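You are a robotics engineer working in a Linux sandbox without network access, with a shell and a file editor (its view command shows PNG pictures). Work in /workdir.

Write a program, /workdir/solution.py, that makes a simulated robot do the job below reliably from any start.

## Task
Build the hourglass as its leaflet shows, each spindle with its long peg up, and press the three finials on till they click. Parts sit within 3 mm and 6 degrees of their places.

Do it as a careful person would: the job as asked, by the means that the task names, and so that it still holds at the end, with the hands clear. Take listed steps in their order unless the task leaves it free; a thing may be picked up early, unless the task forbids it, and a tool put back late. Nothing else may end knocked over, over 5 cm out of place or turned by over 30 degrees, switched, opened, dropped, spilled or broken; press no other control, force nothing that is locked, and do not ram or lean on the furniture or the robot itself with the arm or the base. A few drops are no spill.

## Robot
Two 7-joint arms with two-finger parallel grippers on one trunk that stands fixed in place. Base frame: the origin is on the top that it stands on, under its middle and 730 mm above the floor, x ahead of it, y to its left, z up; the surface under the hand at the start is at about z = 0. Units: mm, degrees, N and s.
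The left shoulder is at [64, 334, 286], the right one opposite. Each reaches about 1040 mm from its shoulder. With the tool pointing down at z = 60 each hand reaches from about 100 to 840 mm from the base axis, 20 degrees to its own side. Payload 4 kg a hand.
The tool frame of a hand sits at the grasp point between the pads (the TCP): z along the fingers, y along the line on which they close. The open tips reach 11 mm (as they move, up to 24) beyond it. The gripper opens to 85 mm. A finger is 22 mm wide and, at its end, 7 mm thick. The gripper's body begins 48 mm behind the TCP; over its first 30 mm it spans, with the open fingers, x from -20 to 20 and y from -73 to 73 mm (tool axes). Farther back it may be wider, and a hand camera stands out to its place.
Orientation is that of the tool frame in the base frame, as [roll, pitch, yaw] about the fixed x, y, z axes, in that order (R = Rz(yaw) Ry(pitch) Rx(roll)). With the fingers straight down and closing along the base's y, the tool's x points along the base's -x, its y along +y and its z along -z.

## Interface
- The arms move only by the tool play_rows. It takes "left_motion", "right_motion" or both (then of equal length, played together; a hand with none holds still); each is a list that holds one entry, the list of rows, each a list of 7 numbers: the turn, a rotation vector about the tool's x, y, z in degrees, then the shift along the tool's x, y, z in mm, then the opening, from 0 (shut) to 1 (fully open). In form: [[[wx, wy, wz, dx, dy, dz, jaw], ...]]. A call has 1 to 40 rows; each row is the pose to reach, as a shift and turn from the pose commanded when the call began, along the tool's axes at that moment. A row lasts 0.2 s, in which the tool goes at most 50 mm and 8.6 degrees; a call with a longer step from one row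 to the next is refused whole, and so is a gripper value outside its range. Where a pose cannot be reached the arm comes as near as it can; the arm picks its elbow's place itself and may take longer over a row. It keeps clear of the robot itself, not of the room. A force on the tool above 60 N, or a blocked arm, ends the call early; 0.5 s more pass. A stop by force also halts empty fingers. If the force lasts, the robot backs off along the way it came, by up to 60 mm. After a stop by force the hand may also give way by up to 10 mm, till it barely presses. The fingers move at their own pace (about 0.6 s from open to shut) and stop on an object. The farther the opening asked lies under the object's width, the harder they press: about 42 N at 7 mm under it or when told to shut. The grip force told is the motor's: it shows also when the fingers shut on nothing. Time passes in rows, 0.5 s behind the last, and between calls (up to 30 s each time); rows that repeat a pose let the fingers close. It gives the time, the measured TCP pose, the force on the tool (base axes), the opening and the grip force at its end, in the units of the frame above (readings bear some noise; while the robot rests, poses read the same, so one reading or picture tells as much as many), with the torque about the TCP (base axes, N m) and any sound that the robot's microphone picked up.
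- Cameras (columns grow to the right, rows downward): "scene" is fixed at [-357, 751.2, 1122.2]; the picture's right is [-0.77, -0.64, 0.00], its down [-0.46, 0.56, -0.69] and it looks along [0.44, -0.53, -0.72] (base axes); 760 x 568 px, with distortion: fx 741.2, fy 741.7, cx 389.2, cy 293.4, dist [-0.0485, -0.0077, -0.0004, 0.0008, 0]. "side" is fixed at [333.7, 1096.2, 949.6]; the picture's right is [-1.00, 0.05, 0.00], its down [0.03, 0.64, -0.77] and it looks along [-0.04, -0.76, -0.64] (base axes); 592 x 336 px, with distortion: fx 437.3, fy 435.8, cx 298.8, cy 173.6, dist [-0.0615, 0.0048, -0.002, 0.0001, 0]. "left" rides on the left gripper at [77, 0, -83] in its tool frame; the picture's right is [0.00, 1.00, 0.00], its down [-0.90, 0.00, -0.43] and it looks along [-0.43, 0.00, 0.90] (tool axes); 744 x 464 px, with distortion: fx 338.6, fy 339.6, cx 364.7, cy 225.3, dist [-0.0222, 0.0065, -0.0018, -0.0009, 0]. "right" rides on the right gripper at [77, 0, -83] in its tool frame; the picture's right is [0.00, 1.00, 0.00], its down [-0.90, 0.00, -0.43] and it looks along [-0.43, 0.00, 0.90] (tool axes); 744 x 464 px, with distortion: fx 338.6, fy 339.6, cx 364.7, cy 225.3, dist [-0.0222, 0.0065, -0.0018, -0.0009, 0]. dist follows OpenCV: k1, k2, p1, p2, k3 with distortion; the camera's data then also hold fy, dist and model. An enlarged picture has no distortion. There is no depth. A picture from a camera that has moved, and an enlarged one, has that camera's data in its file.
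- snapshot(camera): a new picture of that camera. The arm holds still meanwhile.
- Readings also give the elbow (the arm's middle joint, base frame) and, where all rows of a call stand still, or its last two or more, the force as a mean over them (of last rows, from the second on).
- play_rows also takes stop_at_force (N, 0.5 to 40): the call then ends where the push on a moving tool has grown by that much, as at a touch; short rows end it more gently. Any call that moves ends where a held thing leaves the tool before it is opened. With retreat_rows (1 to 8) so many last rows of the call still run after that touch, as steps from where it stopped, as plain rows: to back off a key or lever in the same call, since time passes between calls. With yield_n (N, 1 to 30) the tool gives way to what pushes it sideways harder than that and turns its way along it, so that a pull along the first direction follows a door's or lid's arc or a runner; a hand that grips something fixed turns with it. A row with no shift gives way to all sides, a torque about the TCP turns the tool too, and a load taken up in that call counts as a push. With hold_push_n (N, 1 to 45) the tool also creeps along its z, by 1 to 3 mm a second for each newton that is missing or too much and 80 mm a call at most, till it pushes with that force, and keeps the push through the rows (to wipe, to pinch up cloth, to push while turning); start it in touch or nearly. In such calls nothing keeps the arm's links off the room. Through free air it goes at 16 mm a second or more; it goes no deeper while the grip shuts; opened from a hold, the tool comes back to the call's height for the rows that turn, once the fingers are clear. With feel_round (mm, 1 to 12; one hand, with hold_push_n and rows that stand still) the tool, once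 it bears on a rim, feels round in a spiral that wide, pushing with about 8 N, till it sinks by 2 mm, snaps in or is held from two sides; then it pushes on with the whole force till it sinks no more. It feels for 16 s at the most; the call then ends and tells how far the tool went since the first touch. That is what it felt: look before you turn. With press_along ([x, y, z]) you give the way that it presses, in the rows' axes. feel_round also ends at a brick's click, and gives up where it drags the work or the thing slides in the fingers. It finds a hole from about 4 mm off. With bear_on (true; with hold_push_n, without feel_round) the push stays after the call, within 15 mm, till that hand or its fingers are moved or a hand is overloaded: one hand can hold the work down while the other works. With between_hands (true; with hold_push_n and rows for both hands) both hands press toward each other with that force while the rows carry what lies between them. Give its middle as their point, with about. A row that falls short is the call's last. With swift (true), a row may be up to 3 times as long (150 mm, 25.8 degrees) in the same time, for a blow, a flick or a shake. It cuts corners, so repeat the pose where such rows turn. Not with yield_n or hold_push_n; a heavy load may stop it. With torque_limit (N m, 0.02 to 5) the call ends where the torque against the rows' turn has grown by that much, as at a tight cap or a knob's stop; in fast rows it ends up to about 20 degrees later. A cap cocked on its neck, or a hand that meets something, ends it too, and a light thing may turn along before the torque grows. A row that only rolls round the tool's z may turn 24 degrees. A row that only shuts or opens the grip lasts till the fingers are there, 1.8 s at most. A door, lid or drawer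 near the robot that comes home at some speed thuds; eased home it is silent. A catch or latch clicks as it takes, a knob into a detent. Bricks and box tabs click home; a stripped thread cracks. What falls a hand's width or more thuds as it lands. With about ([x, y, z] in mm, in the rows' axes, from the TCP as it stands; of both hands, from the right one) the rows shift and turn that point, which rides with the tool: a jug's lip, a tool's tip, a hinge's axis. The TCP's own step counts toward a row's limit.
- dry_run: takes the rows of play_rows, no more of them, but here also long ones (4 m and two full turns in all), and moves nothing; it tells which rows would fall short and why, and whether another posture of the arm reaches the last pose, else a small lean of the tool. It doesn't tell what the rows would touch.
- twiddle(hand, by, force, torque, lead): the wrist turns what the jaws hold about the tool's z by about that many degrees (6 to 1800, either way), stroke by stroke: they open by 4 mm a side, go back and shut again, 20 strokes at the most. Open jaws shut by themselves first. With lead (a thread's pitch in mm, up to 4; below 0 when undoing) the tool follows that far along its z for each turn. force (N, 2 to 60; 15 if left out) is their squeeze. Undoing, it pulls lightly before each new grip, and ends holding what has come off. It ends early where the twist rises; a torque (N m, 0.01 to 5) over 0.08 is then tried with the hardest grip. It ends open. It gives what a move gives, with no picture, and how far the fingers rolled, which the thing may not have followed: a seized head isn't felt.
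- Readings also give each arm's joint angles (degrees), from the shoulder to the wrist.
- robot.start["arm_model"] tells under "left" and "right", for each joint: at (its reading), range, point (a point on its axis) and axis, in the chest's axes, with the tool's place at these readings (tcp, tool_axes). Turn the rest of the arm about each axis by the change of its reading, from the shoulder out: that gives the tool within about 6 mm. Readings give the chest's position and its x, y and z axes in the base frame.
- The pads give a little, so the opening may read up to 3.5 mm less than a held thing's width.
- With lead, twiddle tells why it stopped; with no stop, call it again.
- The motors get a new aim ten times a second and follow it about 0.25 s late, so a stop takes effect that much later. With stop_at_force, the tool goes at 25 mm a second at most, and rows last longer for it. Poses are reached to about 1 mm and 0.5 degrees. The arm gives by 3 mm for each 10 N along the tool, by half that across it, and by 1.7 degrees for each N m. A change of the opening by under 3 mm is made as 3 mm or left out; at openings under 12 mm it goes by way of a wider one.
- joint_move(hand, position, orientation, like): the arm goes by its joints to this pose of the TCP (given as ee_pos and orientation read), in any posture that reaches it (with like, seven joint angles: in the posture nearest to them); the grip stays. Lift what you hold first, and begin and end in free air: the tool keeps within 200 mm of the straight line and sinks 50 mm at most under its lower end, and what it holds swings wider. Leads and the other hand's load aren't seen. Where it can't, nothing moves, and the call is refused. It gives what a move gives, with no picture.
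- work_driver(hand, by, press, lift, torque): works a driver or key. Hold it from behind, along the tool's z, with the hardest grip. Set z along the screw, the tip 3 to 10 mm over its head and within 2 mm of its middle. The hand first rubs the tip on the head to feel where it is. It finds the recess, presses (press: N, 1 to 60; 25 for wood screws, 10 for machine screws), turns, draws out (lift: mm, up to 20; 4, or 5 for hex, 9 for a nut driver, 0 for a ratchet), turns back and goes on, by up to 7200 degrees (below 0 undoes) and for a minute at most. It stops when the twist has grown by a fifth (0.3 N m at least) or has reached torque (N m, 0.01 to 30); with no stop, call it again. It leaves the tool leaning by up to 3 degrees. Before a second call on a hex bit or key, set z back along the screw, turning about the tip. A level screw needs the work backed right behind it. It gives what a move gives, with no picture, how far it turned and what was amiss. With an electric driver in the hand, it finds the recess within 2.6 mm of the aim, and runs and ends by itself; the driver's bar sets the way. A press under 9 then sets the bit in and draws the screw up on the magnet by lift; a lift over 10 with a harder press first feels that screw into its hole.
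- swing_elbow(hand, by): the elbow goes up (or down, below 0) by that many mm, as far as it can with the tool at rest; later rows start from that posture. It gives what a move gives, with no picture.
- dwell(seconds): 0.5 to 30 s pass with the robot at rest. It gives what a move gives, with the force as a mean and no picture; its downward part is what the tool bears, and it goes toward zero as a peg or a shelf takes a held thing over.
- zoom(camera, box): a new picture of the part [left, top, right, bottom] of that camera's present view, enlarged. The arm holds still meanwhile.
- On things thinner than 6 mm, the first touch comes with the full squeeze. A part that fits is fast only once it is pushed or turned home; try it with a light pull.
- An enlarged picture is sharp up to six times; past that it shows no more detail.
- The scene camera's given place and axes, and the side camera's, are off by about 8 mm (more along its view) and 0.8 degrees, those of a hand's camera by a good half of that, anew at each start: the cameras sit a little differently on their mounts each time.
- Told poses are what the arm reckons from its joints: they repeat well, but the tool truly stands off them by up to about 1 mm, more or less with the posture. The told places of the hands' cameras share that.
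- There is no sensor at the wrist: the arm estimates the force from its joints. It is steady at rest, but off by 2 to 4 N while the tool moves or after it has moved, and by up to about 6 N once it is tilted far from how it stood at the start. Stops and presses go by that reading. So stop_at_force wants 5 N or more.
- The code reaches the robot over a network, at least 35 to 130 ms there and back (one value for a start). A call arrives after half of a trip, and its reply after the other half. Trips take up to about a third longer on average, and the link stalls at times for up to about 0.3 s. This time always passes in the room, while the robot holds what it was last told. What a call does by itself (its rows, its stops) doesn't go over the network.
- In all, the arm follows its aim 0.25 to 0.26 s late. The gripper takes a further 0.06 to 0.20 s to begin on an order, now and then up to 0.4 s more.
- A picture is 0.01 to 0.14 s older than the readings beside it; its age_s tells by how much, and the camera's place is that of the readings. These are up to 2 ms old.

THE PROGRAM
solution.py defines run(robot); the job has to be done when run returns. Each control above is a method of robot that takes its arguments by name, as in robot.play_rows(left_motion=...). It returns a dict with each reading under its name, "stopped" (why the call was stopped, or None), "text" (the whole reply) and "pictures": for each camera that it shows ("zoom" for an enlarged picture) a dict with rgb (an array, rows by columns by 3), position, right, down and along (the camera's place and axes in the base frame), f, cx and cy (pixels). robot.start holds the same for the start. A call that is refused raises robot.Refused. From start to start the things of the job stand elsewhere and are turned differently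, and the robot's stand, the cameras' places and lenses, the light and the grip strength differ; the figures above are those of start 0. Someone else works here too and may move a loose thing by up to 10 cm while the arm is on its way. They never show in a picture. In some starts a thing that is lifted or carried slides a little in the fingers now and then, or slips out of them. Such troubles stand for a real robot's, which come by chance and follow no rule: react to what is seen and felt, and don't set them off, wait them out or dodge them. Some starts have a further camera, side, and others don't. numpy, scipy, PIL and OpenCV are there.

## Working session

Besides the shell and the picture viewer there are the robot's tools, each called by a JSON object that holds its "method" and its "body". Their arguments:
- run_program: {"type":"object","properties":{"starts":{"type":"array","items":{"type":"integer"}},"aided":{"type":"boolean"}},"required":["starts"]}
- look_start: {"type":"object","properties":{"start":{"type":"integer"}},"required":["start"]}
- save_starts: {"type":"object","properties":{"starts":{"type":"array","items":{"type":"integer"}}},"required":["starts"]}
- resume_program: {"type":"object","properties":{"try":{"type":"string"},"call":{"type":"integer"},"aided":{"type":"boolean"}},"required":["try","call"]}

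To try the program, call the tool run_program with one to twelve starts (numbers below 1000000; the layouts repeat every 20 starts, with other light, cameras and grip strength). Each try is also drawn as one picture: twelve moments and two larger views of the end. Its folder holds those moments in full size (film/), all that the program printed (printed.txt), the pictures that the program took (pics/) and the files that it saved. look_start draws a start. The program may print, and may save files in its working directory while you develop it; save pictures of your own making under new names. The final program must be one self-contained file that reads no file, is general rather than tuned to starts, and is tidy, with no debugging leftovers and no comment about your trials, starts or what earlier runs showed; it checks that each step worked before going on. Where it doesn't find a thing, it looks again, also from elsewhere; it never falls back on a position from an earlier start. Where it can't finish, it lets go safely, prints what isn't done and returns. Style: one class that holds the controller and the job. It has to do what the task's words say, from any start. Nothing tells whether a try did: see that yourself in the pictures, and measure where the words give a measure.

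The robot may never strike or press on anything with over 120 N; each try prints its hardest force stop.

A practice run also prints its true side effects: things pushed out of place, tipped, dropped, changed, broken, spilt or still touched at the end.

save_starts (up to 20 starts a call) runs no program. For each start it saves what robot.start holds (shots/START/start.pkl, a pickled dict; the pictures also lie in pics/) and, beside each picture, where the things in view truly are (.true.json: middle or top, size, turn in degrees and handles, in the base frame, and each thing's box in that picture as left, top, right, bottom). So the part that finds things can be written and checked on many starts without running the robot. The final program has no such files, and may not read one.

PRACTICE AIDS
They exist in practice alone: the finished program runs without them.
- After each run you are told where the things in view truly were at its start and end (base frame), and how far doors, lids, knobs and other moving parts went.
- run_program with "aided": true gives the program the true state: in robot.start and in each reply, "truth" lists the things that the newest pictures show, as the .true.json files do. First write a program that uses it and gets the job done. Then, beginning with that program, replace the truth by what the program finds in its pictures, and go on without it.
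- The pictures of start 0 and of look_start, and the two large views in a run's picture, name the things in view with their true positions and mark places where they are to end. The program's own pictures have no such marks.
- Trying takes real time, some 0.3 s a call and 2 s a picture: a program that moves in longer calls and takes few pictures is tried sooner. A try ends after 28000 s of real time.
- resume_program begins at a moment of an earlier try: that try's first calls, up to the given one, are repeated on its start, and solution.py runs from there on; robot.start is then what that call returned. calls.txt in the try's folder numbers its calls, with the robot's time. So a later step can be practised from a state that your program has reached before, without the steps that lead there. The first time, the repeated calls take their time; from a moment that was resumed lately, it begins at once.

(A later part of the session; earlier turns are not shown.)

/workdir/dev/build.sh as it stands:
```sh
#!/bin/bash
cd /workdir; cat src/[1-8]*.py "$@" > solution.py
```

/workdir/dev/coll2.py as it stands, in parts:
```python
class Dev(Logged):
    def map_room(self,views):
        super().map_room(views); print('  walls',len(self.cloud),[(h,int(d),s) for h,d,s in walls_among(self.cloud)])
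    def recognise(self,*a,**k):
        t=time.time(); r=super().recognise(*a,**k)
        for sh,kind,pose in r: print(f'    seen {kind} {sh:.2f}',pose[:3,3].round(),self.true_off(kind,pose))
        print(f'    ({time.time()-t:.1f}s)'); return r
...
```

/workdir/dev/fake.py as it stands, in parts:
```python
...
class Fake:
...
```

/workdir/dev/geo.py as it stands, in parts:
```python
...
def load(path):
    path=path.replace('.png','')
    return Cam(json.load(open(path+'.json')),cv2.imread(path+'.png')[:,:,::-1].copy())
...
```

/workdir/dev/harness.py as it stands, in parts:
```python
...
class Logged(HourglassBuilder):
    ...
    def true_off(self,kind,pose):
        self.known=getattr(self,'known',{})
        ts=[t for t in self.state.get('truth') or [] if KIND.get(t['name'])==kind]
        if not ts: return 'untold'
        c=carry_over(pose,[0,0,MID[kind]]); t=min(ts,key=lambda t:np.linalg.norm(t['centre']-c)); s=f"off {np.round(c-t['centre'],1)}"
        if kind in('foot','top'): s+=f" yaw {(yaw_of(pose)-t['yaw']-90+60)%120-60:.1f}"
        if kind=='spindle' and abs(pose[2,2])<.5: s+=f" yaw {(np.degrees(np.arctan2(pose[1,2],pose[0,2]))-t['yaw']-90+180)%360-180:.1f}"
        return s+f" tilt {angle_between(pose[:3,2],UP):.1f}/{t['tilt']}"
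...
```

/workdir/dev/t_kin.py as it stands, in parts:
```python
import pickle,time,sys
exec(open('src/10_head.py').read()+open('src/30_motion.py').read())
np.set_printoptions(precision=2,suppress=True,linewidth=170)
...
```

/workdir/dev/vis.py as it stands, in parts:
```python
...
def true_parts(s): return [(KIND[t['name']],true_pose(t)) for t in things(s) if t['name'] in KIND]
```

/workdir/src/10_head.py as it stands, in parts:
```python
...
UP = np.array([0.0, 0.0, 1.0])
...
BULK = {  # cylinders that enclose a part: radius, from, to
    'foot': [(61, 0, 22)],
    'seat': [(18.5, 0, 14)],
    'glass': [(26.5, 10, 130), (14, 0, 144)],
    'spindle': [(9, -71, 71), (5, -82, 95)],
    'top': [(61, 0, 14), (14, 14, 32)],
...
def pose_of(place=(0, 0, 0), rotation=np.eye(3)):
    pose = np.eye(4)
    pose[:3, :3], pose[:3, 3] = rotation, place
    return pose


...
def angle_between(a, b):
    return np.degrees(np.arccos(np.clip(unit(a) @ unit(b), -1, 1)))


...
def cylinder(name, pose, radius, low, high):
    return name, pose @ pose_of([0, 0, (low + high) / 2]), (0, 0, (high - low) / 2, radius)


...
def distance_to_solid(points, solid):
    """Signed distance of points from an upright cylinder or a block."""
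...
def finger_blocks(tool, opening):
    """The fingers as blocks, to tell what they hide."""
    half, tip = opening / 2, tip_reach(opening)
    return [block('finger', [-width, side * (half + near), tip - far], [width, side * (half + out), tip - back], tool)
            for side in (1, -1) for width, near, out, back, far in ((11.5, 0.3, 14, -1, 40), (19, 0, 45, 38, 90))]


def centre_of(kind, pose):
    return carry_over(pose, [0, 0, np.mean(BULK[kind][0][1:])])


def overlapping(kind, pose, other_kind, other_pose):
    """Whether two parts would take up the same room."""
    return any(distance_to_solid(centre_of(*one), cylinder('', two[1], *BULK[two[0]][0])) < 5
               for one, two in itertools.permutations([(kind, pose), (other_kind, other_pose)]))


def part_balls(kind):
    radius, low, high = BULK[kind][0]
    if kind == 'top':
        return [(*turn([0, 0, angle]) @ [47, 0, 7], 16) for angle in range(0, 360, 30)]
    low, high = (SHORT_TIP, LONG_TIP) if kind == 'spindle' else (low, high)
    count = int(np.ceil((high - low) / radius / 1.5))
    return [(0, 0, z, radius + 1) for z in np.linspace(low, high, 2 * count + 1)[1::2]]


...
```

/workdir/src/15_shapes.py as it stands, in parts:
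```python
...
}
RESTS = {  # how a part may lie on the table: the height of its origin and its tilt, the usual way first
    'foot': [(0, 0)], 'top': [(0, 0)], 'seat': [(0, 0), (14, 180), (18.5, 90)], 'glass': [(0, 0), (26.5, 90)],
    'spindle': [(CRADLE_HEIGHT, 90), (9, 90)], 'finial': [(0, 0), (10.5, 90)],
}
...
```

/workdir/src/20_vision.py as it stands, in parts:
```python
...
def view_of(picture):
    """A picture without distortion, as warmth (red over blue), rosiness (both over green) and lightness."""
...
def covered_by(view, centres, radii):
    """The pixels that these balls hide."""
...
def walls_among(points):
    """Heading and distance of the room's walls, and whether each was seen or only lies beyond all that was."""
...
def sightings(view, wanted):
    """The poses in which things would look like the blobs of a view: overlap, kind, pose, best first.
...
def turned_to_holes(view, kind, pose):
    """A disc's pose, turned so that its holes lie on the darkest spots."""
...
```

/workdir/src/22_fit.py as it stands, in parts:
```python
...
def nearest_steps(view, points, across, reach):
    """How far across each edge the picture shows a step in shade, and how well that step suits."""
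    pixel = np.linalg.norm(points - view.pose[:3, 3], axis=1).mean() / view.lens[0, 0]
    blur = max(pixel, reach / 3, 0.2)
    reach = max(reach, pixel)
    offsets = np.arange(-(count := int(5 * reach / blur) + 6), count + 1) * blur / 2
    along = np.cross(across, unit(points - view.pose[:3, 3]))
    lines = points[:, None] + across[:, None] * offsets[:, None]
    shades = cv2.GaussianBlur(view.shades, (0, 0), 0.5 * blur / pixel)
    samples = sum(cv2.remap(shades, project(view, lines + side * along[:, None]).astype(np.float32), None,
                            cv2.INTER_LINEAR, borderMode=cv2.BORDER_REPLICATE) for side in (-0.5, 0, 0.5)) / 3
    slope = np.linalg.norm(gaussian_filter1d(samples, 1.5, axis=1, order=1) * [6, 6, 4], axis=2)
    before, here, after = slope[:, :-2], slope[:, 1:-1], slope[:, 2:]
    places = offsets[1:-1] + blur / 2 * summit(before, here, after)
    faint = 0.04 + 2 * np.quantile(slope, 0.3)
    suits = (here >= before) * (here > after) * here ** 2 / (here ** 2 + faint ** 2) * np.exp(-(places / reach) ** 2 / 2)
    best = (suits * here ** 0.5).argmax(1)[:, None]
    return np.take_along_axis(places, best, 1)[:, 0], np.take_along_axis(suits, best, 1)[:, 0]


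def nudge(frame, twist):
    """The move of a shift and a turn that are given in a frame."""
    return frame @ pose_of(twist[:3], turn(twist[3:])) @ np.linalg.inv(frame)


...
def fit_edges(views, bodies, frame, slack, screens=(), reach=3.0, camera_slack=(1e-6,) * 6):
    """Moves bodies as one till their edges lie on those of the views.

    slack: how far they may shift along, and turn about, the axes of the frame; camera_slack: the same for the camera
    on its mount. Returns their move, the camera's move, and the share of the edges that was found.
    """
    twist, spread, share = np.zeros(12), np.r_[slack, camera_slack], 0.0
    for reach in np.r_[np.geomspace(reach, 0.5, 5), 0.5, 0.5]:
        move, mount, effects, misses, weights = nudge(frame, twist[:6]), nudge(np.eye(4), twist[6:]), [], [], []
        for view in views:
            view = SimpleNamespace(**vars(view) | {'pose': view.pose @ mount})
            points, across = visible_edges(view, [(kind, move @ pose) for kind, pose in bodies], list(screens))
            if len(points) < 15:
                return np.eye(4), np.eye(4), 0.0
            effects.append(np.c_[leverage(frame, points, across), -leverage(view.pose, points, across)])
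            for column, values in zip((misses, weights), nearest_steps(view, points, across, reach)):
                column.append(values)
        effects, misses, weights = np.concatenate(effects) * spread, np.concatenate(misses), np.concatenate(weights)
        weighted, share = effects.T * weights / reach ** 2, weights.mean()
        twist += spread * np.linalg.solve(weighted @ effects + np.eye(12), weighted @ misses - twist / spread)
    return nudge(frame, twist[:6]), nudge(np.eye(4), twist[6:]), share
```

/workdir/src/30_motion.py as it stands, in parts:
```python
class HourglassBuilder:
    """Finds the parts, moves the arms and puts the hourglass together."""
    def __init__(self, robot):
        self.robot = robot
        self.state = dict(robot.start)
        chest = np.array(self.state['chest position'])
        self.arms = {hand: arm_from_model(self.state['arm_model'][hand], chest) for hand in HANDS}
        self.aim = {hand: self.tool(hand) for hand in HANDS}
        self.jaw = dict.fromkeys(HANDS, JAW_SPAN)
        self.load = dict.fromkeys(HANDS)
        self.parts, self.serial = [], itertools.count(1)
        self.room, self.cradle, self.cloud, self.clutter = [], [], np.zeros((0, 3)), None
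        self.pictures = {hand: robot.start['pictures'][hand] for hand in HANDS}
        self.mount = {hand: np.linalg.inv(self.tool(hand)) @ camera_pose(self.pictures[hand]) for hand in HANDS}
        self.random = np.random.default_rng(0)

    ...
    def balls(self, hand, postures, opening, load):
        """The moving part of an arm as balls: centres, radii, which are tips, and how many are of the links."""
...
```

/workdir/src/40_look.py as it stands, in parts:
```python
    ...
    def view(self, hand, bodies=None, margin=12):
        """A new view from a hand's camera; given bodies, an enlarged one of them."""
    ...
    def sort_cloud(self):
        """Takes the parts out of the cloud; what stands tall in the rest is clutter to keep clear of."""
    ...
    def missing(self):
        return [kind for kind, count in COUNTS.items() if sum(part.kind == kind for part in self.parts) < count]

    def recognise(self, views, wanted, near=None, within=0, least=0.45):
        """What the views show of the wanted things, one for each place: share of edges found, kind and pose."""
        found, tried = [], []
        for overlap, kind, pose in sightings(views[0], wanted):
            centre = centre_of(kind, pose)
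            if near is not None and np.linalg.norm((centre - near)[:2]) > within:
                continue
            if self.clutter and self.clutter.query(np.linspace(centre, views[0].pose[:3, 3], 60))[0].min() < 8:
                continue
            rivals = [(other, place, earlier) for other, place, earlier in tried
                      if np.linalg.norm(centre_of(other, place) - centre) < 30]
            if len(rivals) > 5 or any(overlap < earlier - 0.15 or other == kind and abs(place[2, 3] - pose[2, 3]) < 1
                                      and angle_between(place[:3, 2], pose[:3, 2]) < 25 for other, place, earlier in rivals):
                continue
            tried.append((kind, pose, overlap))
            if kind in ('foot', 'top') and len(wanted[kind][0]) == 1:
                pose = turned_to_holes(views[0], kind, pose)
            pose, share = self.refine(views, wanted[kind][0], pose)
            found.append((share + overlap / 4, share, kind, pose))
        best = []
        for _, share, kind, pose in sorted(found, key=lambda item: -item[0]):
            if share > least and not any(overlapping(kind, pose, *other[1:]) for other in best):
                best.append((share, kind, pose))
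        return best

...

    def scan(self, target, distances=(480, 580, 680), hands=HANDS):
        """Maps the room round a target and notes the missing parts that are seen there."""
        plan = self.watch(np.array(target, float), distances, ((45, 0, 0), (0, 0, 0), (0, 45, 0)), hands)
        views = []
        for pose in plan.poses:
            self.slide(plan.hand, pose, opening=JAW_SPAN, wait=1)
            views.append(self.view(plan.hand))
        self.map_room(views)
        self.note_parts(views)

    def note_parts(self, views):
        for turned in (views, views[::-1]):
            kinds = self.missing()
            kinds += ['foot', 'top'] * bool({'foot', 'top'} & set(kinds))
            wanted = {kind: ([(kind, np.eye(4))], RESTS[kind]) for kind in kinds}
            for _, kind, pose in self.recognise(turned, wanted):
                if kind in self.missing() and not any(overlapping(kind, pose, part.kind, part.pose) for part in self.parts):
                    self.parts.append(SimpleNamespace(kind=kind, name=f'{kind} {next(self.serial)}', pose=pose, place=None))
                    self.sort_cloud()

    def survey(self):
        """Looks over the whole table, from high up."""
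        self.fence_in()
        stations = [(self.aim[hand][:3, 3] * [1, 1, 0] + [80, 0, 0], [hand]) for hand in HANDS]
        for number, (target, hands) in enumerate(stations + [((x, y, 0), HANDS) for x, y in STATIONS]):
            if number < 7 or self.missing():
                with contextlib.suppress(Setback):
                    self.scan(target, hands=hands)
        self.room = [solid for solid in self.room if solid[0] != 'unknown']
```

```bash
cd /workdir; sed -i "s/for h,d,s in walls_among(self.cloud)\])/for h,d,s in (walls_among(self.cloud) if len(self.cloud)>200 else [])])/" dev/coll2.py; dev/build.sh dev/harness.py dev/coll2.py
cat > dev/dt1.py <<'E'
from vis import *
from fake import Fake
for s in map(int,sys.argv[1:]):
    B=S.HourglassBuilder(Fake(S,s)); V=[]; TP=true_parts(s)
    for p in pickle.load(open(f'runs/009_start{s}/views.pkl','rb')):
        v=S.view_of(p); bs=[B.balls(h,p['q'][h],85,None) for h in S.HANDS]
        v.balls=np.concatenate([b[0][0] for b in bs]),np.concatenate([b[1] for b in bs]); v.blind=S.covered_by(v,*v.balls); v.fingers=S.finger_blocks(p['tool'],85); V.append(v)
    out=[]; t=time.time()
    for a,b in zip(V[::2],V[1::2]): B.map_room([b,a,b])
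    t1=time.time()
    for a,b in zip(V[4::2],V[5::2]):
        for sh,k,p in B.recognise([a,b],{k:([(k,np.eye(4))],S.RESTS[k]) for k in S.COUNTS},least=0):
            d,kk,pp=min(((np.linalg.norm(S.centre_of(k,p)-S.centre_of(kk,pp)),kk,pp) for kk,pp in TP),key=lambda x:x[0])
            ok=d<20 and kk==k and S.angle_between(p[:3,2],pp[:3,2])<10
            out.append(f"{k[:3]}{sh*100:.0f}"+('' if ok else f"!({kk[:3]},{d:.0f},{S.angle_between(p[:3,2],pp[:3,2]):.0f})"))
        out.append('|')
    print(s,[(h,int(d),int(x)) for h,d,x in S.walls_among(B.cloud)],f'{t1-t:.0f}s {time.time()-t1:.0f}s',' '.join(out))
E
(python dev/dt1.py 2 5 6 8 10 12 > /tmp/o1 2>&1 &  python dev/dt1.py 16 14 3 11 15 > /tmp/o2 2>&1; wait); cat /tmp/o1 /tmp/o2
```

```text
2 [(-89, 810, 1), (1, 750, 1), (91, 1050, 0)] 11s 56s foo80 fin73 top70 sea69!(sea,5,180) fin76 fin68 fin46!(top,139,90) gla27!(gla,59,90) gla27!(gla,62,90) gla26!(gla,65,90) gla15!(top,805,90) | fin73 sea70!(sea,4,180) fin67 fin64 top47 gla24!(gla,59,90) gla22!(gla,63,90) gla21!(gla,66,90) | gla34!(gla,55,90) gla30!(gla,61,90) gla20!(gla,70,90) | fin79 spi76 spi75 spi75 fin72 fin69 sea68!(sea,5,180) foo67 sea57!(sea,21,89) gla39!(gla,61,90) gla42!(gla,59,90) gla32!(spi,364,129) gla29!(spi,329,90) gla29!(gla,61,90) gla28!(spi,368,67) gla28!(spi,314,158) gla27!(spi,491,90) gla27!(spi,289,65) gla26!(spi,534,98) | foo78 spi79 spi78 fin76 fin68 sea67 fin60 gla30!(gla,57,90) gla32!(gla,67,90) gla21!(gla,69,90) gla23!(gla,65,90) |
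5 [(-90, 650, 1), (0, 755, 1), (90, 1080, 0)] 10s 30s top71 top56!(foo,11,1) gla38!(gla,53,90) gla26!(gla,74,90) gla23!(gla,68,90) gla21!(gla,73,90) | top73 sea67 foo63 gla28!(fin,80,90) | gla31!(foo,334,90) gla34!(foo,330,90) gla27!(foo,373,90) gla29!(foo,300,90) gla30!(foo,381,91) gla29!(foo,345,1) gla26!(foo,235,90) | top72 fin72 sea68!(sea,10,180) fin67 fin62 | fin73 top70 fin69 sea62 fin51!(fin,7,90) gla24!(gla,66,90) gla23!(gla,64,90) |
6 [(-89, 770, 1), (1, 750, 1), (91, 979, 0)] 10s 38s fin79 fin67 sea65!(sea,12,91) top62 fin51!(sea,229,90) gla26!(gla,67,90) gla24!(gla,68,90) gla22!(gla,61,90) | fin71 top66 sea65!(sea,6,180) gla33!(fin,321,90) gla24!(gla,58,90) gla23!(gla,67,90) gla23!(fin,393,90) | sea65!(sea,8,180) gla42!(fin,481,89) fin41!(sea,250,0) gla40!(fin,460,0) gla16!(sea,156,90) gla17!(sea,130,0) gla17!(sea,73,90) gla13!(sea,98,90) | spi77 spi76 top73!(foo,14,0) fin67 fin65 fin61 spi49!(spi,12,180) | spi81 spi80 foo72 fin70 fin55 spi50 top26!(fin,424,1) |
8 [(-45, 1155, 1), (45, 550, 1)] 10s 52s spi78 spi78 spi74!(spi,16,180) sea70!(sea,5,179) top68!(foo,7,0) fin67 fin64 spi51!(spi,13,180) gla21!(gla,65,90) gla16!(gla,71,90) | spi80 spi79 fin77 top66!(foo,2,0) fin65 fin64 spi49!(spi,7,180) spi54 spi50!(spi,22,177) foo28!(fin,463,0) gla23!(gla,72,90) gla21!(gla,70,90) gla22!(gla,65,90) | top72 sea55!(sea,5,180) sea51!(top,963,90) gla27!(fin,276,90) gla26!(fin,315,0) gla25!(foo,287,90) gla24!(fin,337,90) gla27!(top,83,90) gla22!(foo,53,90) gla21!(fin,358,90) gla18!(foo,324,90) gla20!(top,411,90) gla23!(top,368,1) gla21!(top,405,90) gla20!(top,382,0) gla15!(top,350,89) gla19!(top,106,90) | spi76 spi74 spi63 | spi78 spi76 spi76 fin76 fin57 fin60!(fin,9,90) sea42!(spi,457,151) top30!(fin,418,0) |
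10 [(-45, 1055, 1), (45, 1076, 0)] 9s 42s sea69!(sea,5,180) foo68 top60 sea44!(top,579,180) fin45!(top,224,90) gla23!(gla,65,90) gla21!(gla,66,90) | spi81 fin73 fin66 top64!(foo,8,1) sea63!(sea,2,180) spi59!(spi,13,179) spi53!(spi,3,179) fin49!(top,229,90) foo28!(fin,548,0) gla19!(gla,67,90) | sea83!(sea,4,180) top74 | spi80 spi79 spi78 fin73 gla26!(fin,215,90) gla21!(fin,296,90) gla10!(spi,1009,89) | spi80 spi78 spi80 sea71!(sea,10,180) fin68 fin64 fin63!(fin,6,90) sea36!(fin,381,90) sea31!(fin,314,90) sea30!(fin,328,180) foo29!(fin,489,0) gla24!(gla,62,90) gla26!(gla,60,90) gla24!(gla,66,90) |
12 [(-85, 1404, 0), (5, 918, 0), (95, 1758, 0)] 8s 23s top75 foo74 fin43!(fin,7,90) gla39!(gla,58,90) gla27!(gla,62,90) gla27!(gla,715,90) gla26!(gla,87,90) gla23!(gla,60,90) gla24!(gla,61,90) gla25!(top,51,90) | fin70 sea66!(sea,1,180) gla15!(top,112,0) | fin91!(fin,3,90) spi69 sea68 fin62 fin56 gla37!(fin,805,90) spi37!(spi,39,180) spi35!(spi,30,3) gla35!(fin,431,1) gla32!(fin,473,90) gla28!(fin,455,89) gla27!(fin,784,90) gla22!(fin,745,91) gla20!(fin,337,1) gla19!(fin,269,90) gla18!(fin,235,90) gla18!(fin,288,90) gla18!(fin,368,90) gla13!(spi,62,90) |
16 [(-100, 677, 0), (-10, 615, 1), (80, 1071, 0)] 9s 52s spi69 spi67 spi68 fin60 top58 foo58 spi46!(spi,13,179) gla31!(top,66,90) gla26!(foo,388,90) gla28!(foo,445,90) gla29!(top,110,90) gla27!(top,122,90) | fin75 spi73 spi73 spi71 fin71 top59!(foo,12,1) fin59 top55 sea56!(sea,5,179) fin43!(top,181,90) gla35!(gla,56,90) gla32!(top,81,91) gla30!(gla,88,90) gla23!(gla,68,90) gla21!(gla,51,90) | fin75 spi74 spi74 spi71 fin61 | fin81 spi77 spi76 spi77 sea70!(sea,7,179) fin67 fin65 foo25!(fin,583,1) |
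14 [(-90, 1130, 0), (0, 750, 1), (90, 1340, 0)] 8s 24s spi78 fin77 spi76 spi75 fin73 fin71!(fin,5,90) sea60!(sea,13,180) sea57!(sea,14,90) | fin73 fin72 foo70 top68 sea64!(sea,10,180) fin63 gla50 gla37!(gla,67,90) gla26!(gla,53,90) gla27!(gla,64,90) gla26!(gla,68,90) gla24!(gla,60,90) gla24!(gla,60,90) | |
3 [(-91, 865, 1), (-1, 660, 1), (89, 957, 0)] 10s 44s fin73 top71!(foo,9,0) top70 fin51!(gla,202,90) gla28!(fin,172,90) gla20!(fin,175,90) gla23!(fin,213,90) | foo77 fin71 fin70 top65 sea65 fin46!(gla,209,90) fin48!(top,275,90) gla25!(gla,68,90) gla22!(gla,67,90) gla22!(top,185,90) gla18!(top,233,90) gla16!(top,219,90) gla14!(top,264,90) gla12!(top,236,0) gla14!(fin,38,90) gla12!(fin,97,90) | top66 sea51!(sea,19,91) gla31!(fin,103,90) gla26!(gla,92,90) gla22!(top,403,90) gla23!(top,347,90) gla22!(top,405,90) gla20!(top,328,90) gla19!(gla,67,90) gla17!(top,356,90) gla17!(top,377,1) | spi80 spi79 spi78 fin65 gla15!(spi,121,90) | spi83 spi83 fin72 fin68 fin66!(fin,3,90) spi54!(spi,13,180) foo45 |
11 [(-90, 850, 1), (0, 760, 1), (90, 1010, 0)] 9s 54s fin74 top69 foo65 sea65!(sea,7,180) spi46 fin41!(gla,229,90) gla36!(gla,56,90) gla30!(gla,67,90) gla27!(gla,61,90) | fin70 fin57 sea55 top44 gla37!(gla,58,90) gla31!(gla,67,90) gla28!(gla,62,89) | fin78 top76 sea71 fin46!(gla,233,90) fin43!(gla,309,90) gla38!(gla,1154,89) gla36!(gla,1144,90) gla30!(gla,662,89) gla31!(gla,733,89) gla32!(gla,1074,89) gla31!(gla,62,90) gla33!(gla,1098,92) gla30!(gla,1116,1) gla30!(gla,61,90) gla29!(sea,364,90) gla29!(gla,68,90) gla25!(sea,439,90) | spi72 spi71 spi70 fin72 fin69 foo65 sea38!(spi,540,90) sea38!(spi,526,74) gla35!(top,150,91) gla30!(top,95,90) gla35!(top,78,90) gla26!(top,146,90) gla29!(top,124,1) gla23!(top,120,90) | spi76 spi76 fin74 spi75 fin63 sea62!(sea,4,180) fin60 spi50!(spi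,11,179) fin42!(fin,338,90) |
15 [(-91, 802, 0), (-1, 700, 1), (89, 1109, 0)] 8s 39s fin70 foo69 top66 fin60 fin57!(sea,7,90) gla28!(gla,61,90) gla25!(fin,62,90) gla21!(gla,65,90) gla22!(fin,48,90) | spi78 spi78 spi76 fin70 foo70 fin67 fin63 top59 sea53!(sea,7,180) gla25!(fin,61,90) gla24!(gla,181,91) gla26!(gla,66,90) gla23!(fin,49,90) gla23!(top,110,90) gla19!(top,162,90) | spi78 spi77 spi76 foo74 fin68 | foo74 spi74 spi72 spi71 fin67 fin61 |
```

```bash
cd /workdir; python - <<'E'
s=open('src/22_fit.py').read()
s=s.replace("on its mount. Returns their move, the camera's move, and the share of the edges that was found.","on its mount. Gives their move, the camera's move, and the count and the share of the edges that were found.")
s=s.replace("return np.eye(4), np.eye(4), 0.0","return SimpleNamespace(move=np.eye(4), mount=np.eye(4), count=0, share=0.0)")
s=s.replace("return nudge(frame, twist[:6]), nudge(np.eye(4), twist[6:]), share","return SimpleNamespace(move=nudge(frame, twist[:6]), mount=nudge(np.eye(4), twist[6:]), count=len(weights),\n                           share=weights.mean())")
s=s.replace("weighted, share = effects.T * weights / reach ** 2, weights.mean()","weighted = effects.T * weights / reach ** 2").replace("twist, spread, share = np.zeros(12), np.r_[slack, camera_slack], 0.0","twist, spread = np.zeros(12), np.r_[slack, camera_slack]")
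s=s.replace('''    shades = cv2.GaussianBlur(view.shades, (0, 0), 0.5 * blur / pixel)
''','''    shades = cv2.blur(view.shades, (size := 2 * int(0.5 * blur / pixel + 0.4) + 1, size))
''')
open('src/22_fit.py','w').write(s)
s=open('src/40_look.py').read()
a=s.index('    def recognise'); b=s.index('    def scan')
s=s[:a]+'''    def recognise(self, views, wanted, near=None, within=0):
        """The fits of the wanted things that the views show, one for each place, the best first."""
        fits, tried = [], []
        for overlap, kind, pose in sightings(views[0], wanted):
            centre = centre_of(kind, pose)
            if near is not None and np.linalg.norm((centre - near)[:2]) > within or self.behind_clutter(views[0], centre):
                continue
            rivals = [rival for rival in tried if np.linalg.norm(centre_of(*rival[:2]) - centre) < 30]
            if len(rivals) > 7 or any(overlap < earlier - 0.15 or other == kind and abs(place[2, 3] - pose[2, 3]) < 1
                                      and angle_between(place[:3, 2], pose[:3, 2]) < 25 for other, place, earlier in rivals):
                continue
            tried.append((kind, pose, overlap))
            if kind in ('foot', 'top') and len(wanted[kind][0]) == 1:
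                pose = turned_to_holes(views[0], kind, pose)
            fit = self.refine(views, wanted[kind][0], pose, (4, 4, 0.5 if self.calibrated else 4, 0.1, 0.1, 5))
            if fit.share > LEAST_SHARE[kind]:
                fits.append(fit)
        best = []
        for fit in sorted(fits, key=lambda fit: (LEAST_SHARE[fit.kind] - fit.share) * fit.count):
            if not any(overlapping(fit, other) for other in best):
                best.append(fit)
        return best

    def behind_clutter(self, view, centre):
        """Whether clutter covers a place, so that what seems to stand there is a picture on a leaflet."""
        ways = np.linspace([centre, centre], [view.pose[:3, 3], centre + 300 * UP], 60).reshape(-1, 3)
        return bool(self.clutter) and self.clutter.query(ways[ways[:, 2] > 2 * centre[2] + 22])[0].min(initial=99) < 9

    def refine(self, views, bodies, pose, slack, screens=(), reach=3.0, **options):
        """The fit of some bodies (kind, place within the pose) to the views, from a pose nearby."""
        placed = [(kind, pose @ place) for kind, place in bodies]
        fit = fit_edges(views, placed, pose_of(centre_of(*placed[0])), slack, screens, reach, **options)
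        fit.kind, fit.pose = bodies[0][0], fit.move @ pose
        return fit

'''+s[b:]
a=s.index('    def note_parts'); b=s.index('    def survey')
s=s[:a]+'''    def note_parts(self, views):
        for turned in (views, views[::-1]):
            kinds = self.missing()
            kinds += ['foot', 'top'] * bool({'foot', 'top'} & set(kinds))
            for fit in self.recognise(turned, {kind: ([(kind, np.eye(4))], RESTS[kind][:1]) for kind in kinds}):
                if fit.kind in ('foot', 'top') and fit.kind not in self.missing():
                    fit.kind = 'top' if fit.kind == 'foot' else 'foot'
                if fit.kind in self.missing() and not any(overlapping(fit, part) for part in self.parts):
                    self.parts.append(SimpleNamespace(kind=fit.kind, name=f'{fit.kind} {next(self.serial)}', pose=fit.pose, place=None))
                    self.sort_cloud()

'''+s[b:]
open('src/40_look.py','w').write(s)
s=open('src/10_head.py').read()
a=s.index('def overlapping'); b=s.index('def part_balls')
s=s[:a]+'''def overlapping(*parts):
    """Whether two parts would take up the same room."""
    return any(distance_to_solid(centre_of(one.kind, one.pose), cylinder('', two.pose, *BULK[two.kind][0])) < 5
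               for one, two in itertools.permutations(parts))


'''+s[b:]
open('src/10_head.py','w').write(s)
s=open('src/15_shapes.py').read()
s=s.replace("RESTS = {","LEAST_SHARE = {'foot': 0.42, 'top': 0.42, 'seat': 0.48, 'glass': 0.35, 'spindle': 0.5, 'finial': 0.52}\nRESTS = {")
open('src/15_shapes.py','w').write(s)
s=open('src/30_motion.py').read()
s=s.replace("        self.pictures =","        self.calibrated = set()\n        self.pictures =")
open('src/30_motion.py','w').write(s)
s=open('dev/coll2.py').read()
s=s.replace("for sh,kind,pose in r: print(f'    seen {kind} {sh:.2f}',pose[:3,3].round(),self.true_off(kind,pose))","for f in r: print(f'    seen {f.kind} {f.share:.2f}',f.pose[:3,3].round(),self.true_off(f.kind,f.pose))")
open('dev/coll2.py','w').write(s)
s=open('dev/dt1.py').read()
s=s.replace("for sh,k,p in B.recognise([a,b],{k:([(k,np.eye(4))],S.RESTS[k]) for k in S.COUNTS},least=0):","for f in B.recognise([a,b],{k:([(k,np.eye(4))],S.RESTS[k][:1]) for k in S.COUNTS}):\n            sh,k,p=f.share,f.kind,f.pose")
open('dev/dt1.py','w').write(s)
E
dev/build.sh dev/harness.py dev/coll2.py; export OMP_NUM_THREADS=1 OPENBLAS_NUM_THREADS=1
(python dev/dt1.py 2 8 10 > /tmp/o1 2>&1 &  python dev/dt1.py 16 3 15 > /tmp/o2 2>&1; wait); cat /tmp/o1 /tmp/o2
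```

```text
2 [(-89, 810, 1), (1, 750, 1), (91, 1050, 0)] 9s 11s foo82 top72 gla63 sea73 fin76 fin72 fin76 | gla59 sea71 fin78 top48 fin72 fin70 | | spi77 spi77 spi77 foo69 gla61 sea68 fin76 fin81 fin73 gla36!(spi,465,90) | foo79 spi80 spi79 sea69 fin79 fin70 fin63 gla40 |
8 [(-45, 1155, 1), (45, 550, 1)] 9s 16s foo69 spi79 spi79 spi75!(spi,17,180) sea69 fin69 fin65 | spi80 spi81 foo66 gla59 fin79 fin67 fin67 spi55 | top74 sea57 | spi76 spi75 spi50 | spi79 spi77 spi77 fin78 fin62 fin61 |
10 [(-45, 1055, 1), (45, 1076, 0)] 11s 17s foo69 top62 gla53 sea68 | spi82 foo65 gla51 sea62 fin76 fin69 spi52!(spi,9,179) | top75 sea66!(sea,21,0) | spi81 spi80 spi78 fin79 | spi81 spi81 spi79 gla64 sea75 fin71 fin68 fin67!(fin,21,0) |
16 [(-100, 677, 0), (-10, 615, 1), (80, 1071, 0)] 7s 14s foo63 spi69 spi68 spi67 top58 fin63 | spi74 spi73 spi71 gla54 top61!(foo,17,0) top56 fin78 fin73 fin62 | spi75 spi75 spi73 fin76 fin62 | spi78 spi78 spi77 sea66 fin82 fin66 fin69 |
3 [(-91, 865, 1), (-1, 660, 1), (89, 957, 0)] 9s 13s top71 foo70 fin73 | foo79 gla61 top68 sea68 fin76 fin71 | top66 | spi81 spi81 spi80 fin71 | spi84 spi84 fin75 foo49 fin70 fin68 spi53!(spi,10,180) |
15 [(-91, 802, 0), (-1, 700, 1), (89, 1109, 0)] 8s 17s foo71 top67 gla57 fin73 fin63 | spi79 spi79 spi77 gla57 foo71 top60 fin72 fin68 fin66 sea52 | foo75 spi79 spi78 spi77 fin70 | foo75 spi76 spi74 spi73 fin69 fin62 |
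```

{"method": "run_program", "body": {"starts": [2,10,12,16,9], "aided": true}}

```text
start 2: the program ran to its end; ended at 262 s after 139 calls; force stops 0; side effects: none; picture: runs/010_start2/film.png
truly, at the start (base frame, mm): hourglass foot middle [465.0, 116.0, 11.0], turned 78.0 degrees; cork seat middle [291.0, 25.0, 7.0], turned -13.0 degrees; sand glass middle [262.0, -147.0, 72.0], turned 74.0 degrees; knobbed hourglass top middle [431.0, -211.0, 16.0], turned 104.0 degrees; turned spindle middle [369.0, 387.0, 21.0], turned -116.0 degrees; turned spindle middle [348.0, 342.0, 21.0], turned -116.0 degrees; turned spindle middle [326.0, 297.0, 21.0], turned -116.0 degrees; acorn finial middle [207.0, 174.0, 13.0], turned 89.0 degrees; acorn finial middle [288.0, 193.0, 13.0], turned -153.0 degrees; acorn finial middle [168.0, -12.0, 13.0], turned 103.0 degrees; turned bowl middle [435.0, 720.0, 28.0], turned -90.0 degrees; chuck leaflet middle [634.0, 790.0, 133.0], turned -90.0 degrees; spindle cradle middle [341.0, 346.0, 9.0], turned -116.0 degrees; hourglass leaflet middle [634.0, -210.0, 133.0], turned -90.0 degrees
truly, at the end (base frame, mm): hourglass foot middle [465.0, 116.0, 11.0], turned 78.0 degrees; cork seat middle [291.0, 25.0, 7.0], turned -13.0 degrees; sand glass middle [262.0, -147.0, 72.0], turned 74.0 degrees; knobbed hourglass top middle [431.0, -211.0, 16.0], turned 104.0 degrees; turned spindle middle [369.0, 387.0, 21.0], turned -116.0 degrees; turned spindle middle [348.0, 342.0, 21.0], turned -116.0 degrees; turned spindle middle [326.0, 297.0, 21.0], turned -116.0 degrees; acorn finial middle [207.0, 174.0, 13.0], turned 89.0 degrees; acorn finial middle [288.0, 193.0, 13.0], turned -153.0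 degrees; acorn finial middle [168.0, -12.0, 13.0], turned 103.0 degrees; spindle cradle middle [341.0, 346.0, 9.0], turned -116.0 degrees; hourglass leaflet middle [634.0, -210.0, 133.0], turned -90.0 degrees
missing [] real 343 cpu 48

start 10: the program ran to its end; ended at 289 s after 151 calls; force stops 0; side effects: none; picture: runs/010_start10/film.png
truly, at the start (base frame, mm): hourglass foot middle [243.0, -263.0, 11.0], turned -167.0 degrees; cork seat middle [161.0, -172.0, 7.0], turned -51.0 degrees; sand glass middle [282.0, -107.0, 72.0], turned -175.0 degrees; knobbed hourglass top middle [451.0, -299.0, 16.0], turned 32.0 degrees; turned spindle middle [223.0, 201.0, 21.0], turned -62.0 degrees; turned spindle middle [246.0, 156.0, 21.0], turned -62.0 degrees; turned spindle middle [269.0, 112.0, 21.0], turned -62.0 degrees; acorn finial middle [164.0, -27.0, 13.0], turned 103.0 degrees; acorn finial middle [127.0, -81.0, 13.0], turned 75.0 degrees; acorn finial middle [23.0, 231.0, 13.0], turned 50.0 degrees; hourglass leaflet middle [648.0, -69.0, 133.0], turned -49.0 degrees
truly, at the end (base frame, mm): hourglass foot middle [243.0, -263.0, 11.0], turned -167.0 degrees; cork seat middle [161.0, -172.0, 7.0], turned -51.0 degrees; sand glass middle [282.0, -107.0, 72.0], turned -175.0 degrees; knobbed hourglass top middle [451.0, -299.0, 16.0], turned 32.0 degrees; turned spindle middle [223.0, 201.0, 21.0], turned -62.0 degrees; turned spindle middle [246.0, 156.0, 21.0], turned -62.0 degrees; turned spindle middle [269.0, 112.0, 21.0], turned -62.0 degrees; acorn finial middle [164.0, -27.0, 13.0], turned 103.0 degrees; acorn finial middle [127.0, -81.0, 13.0], turned 75.0 degrees; acorn finial middle [23.0, 231.0, 13.0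], turned 50.0 degrees; spindle cradle middle [239.0, 153.0, 9.0], turned -62.0 degrees; hourglass leaflet middle [648.0, -69.0, 133.0], turned -49.0 degrees
truly, parts that move: window handle turns from 0 (shut) to 90 (open) degrees: 0 at the start, 0 to 0 on the way, 0 at the end
missing [] real 404 cpu 54

start 12: the program ran to its end; ended at 308 s after 153 calls; force stops 0; side effects: none; picture: runs/010_start12/film.png
truly, at the start (base frame, mm): hourglass foot middle [228.0, -325.0, 11.0], turned 150.0 degrees; cork seat middle [383.0, -101.0, 7.0], turned 18.0 degrees; sand glass middle [438.0, -464.0, 72.0], turned 100.0 degrees; knobbed hourglass top middle [481.0, -267.0, 16.0], turned -88.0 degrees; turned spindle middle [204.0, 30.0, 21.0], turned -55.0 degrees; turned spindle middle [232.0, -11.0, 21.0], turned -55.0 degrees; turned spindle middle [261.0, -52.0, 21.0], turned -55.0 degrees; acorn finial middle [395.0, 124.0, 13.0], turned -82.0 degrees; acorn finial middle [70.0, 119.0, 13.0], turned 66.0 degrees; acorn finial middle [284.0, -161.0, 13.0], turned -121.0 degrees; hourglass leaflet middle [622.0, -61.0, 133.0], turned -45.0 degrees; spindle cradle middle [226.0, -15.0, 9.0], turned -55.0 degrees
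truly, at the end (base frame, mm): hourglass foot middle [228.0, -325.0, 11.0], turned 150.0 degrees; cork seat middle [383.0, -101.0, 7.0], turned 18.0 degrees; sand glass middle [438.0, -464.0, 72.0], turned 100.0 degrees; knobbed hourglass top middle [481.0, -267.0, 16.0], turned -88.0 degrees; turned spindle middle [204.0, 30.0, 21.0], turned -55.0 degrees; turned spindle middle [232.0, -11.0, 21.0], turned -55.0 degrees; turned spindle middle [261.0, -52.0, 21.0], turned -55.0 degrees; acorn finial middle [395.0, 124.0, 13.0], turned -82.0 degrees; acorn finial middle [70.0, 119.0, 13.0], turned 66.0 degrees; acorn finial middle [284.0, -161.0, 13.0], turned -121.0 degrees; spindle cradle middle [226.0, -15.0, 9.0], turned -55.0 degrees; hourglass leaflet middle [622.0, -61.0, 133.0], turned -45.0 degrees
missing [] real 415 cpu 49

start 16: the program ran to its end; ended at 279 s after 149 calls; force stops 0; side effects: none; picture: runs/010_start16/film.png
truly, at the start (base frame, mm): hourglass foot middle [340.0, -161.0, 11.0], turned -159.0 degrees; cork seat middle [97.0, -190.0, 7.0], turned 28.0 degrees; sand glass middle [177.0, -287.0, 72.0], turned -127.0 degrees; knobbed hourglass top middle [289.0, -446.0, 16.0], turned 9.0 degrees; turned spindle middle [380.0, 231.0, 21.0], turned -109.0 degrees; turned spindle middle [364.0, 184.0, 21.0], turned -109.0 degrees; turned spindle middle [348.0, 137.0, 21.0], turned -109.0 degrees; acorn finial middle [140.0, -19.0, 13.0], turned 164.0 degrees; acorn finial middle [253.0, 2.0, 13.0], turned 128.0 degrees; acorn finial middle [204.0, -212.0, 13.0], turned -88.0 degrees; hourglass leaflet middle [534.0, -360.0, 133.0], turned -90.0 degrees; spindle cradle middle [357.0, 186.0, 9.0], turned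 -109.0 degrees
truly, at the end (base frame, mm): hourglass foot middle [340.0, -161.0, 11.0], turned -159.0 degrees; cork seat middle [97.0, -190.0, 7.0], turned 28.0 degrees; sand glass middle [177.0, -287.0, 72.0], turned -127.0 degrees; knobbed hourglass top middle [289.0, -446.0, 16.0], turned 9.0 degrees; turned spindle middle [380.0, 231.0, 21.0], turned -109.0 degrees; turned spindle middle [364.0, 184.0, 21.0], turned -109.0 degrees; turned spindle middle [348.0, 137.0, 21.0], turned -109.0 degrees; acorn finial middle [140.0, -19.0, 13.0], turned 164.0 degrees; acorn finial middle [253.0, 2.0, 13.0], turned 128.0 degrees; acorn finial middle [204.0, -212.0, 13.0], turned -88.0 degrees; spindle cradle middle [357.0, 186.0, 9.0], turned -109.0 degrees; hourglass leaflet middle [534.0, -360.0, 133.0], turned -90.0 degrees
missing [] real 388 cpu 54

start 9: the program ran to its end; ended at 249 s after 134 calls; force stops 0; side effects: none; picture: runs/010_start9/film.png
truly, at the start (base frame, mm): hourglass foot middle [241.0, -299.0, 11.0], turned -95.0 degrees; cork seat middle [147.0, -456.0, 7.0], turned -61.0 degrees; sand glass middle [114.0, -805.0, 72.0], turned 55.0 degrees; knobbed hourglass top middle [78.0, -594.0, 16.0], turned 105.0 degrees; turned spindle middle [330.0, -73.0, 21.0], turned -92.0 degrees; turned spindle middle [328.0, -123.0, 21.0], turned -92.0 degrees; turned spindle middle [326.0, -173.0, 21.0], turned -92.0 degrees; acorn finial middle [412.0, -312.0, 13.0], turned 5.0 degrees; acorn finial middle [10.0, -124.0, 13.0], turned -152.0 degrees; acorn finial middle [278.0, 22.0, 13.0], turned 45.0 degrees; hourglass leaflet middle [411.0, -684.0, 133.0], turned -104.0 degrees; spindle cradle middle [321.0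, -122.0, 9.0], turned -92.0 degrees
truly, at the end (base frame, mm): hourglass foot middle [241.0, -299.0, 11.0], turned -95.0 degrees; cork seat middle [147.0, -456.0, 7.0], turned -61.0 degrees; sand glass middle [114.0, -805.0, 72.0], turned 55.0 degrees; knobbed hourglass top middle [78.0, -594.0, 16.0], turned 105.0 degrees; turned spindle middle [330.0, -73.0, 21.0], turned -92.0 degrees; turned spindle middle [328.0, -123.0, 21.0], turned -92.0 degrees; turned spindle middle [326.0, -173.0, 21.0], turned -92.0 degrees; acorn finial middle [412.0, -312.0, 13.0], turned 5.0 degrees; acorn finial middle [10.0, -124.0, 13.0], turned -152.0 degrees; acorn finial middle [278.0, 22.0, 13.0], turned 45.0 degrees; spindle cradle middle [321.0, -122.0, 9.0], turned -92.0 degrees; turned bowl middle [335.0, 270.0, 28.0], turned -90.0 degrees; centring plug middle [180.0, 275.0, 13.0], turned -90.0 degrees; chuck leaflet middle [534.0, 340.0, 133.0], turned -90.0 degrees
missing [] real 328 cpu 46
```

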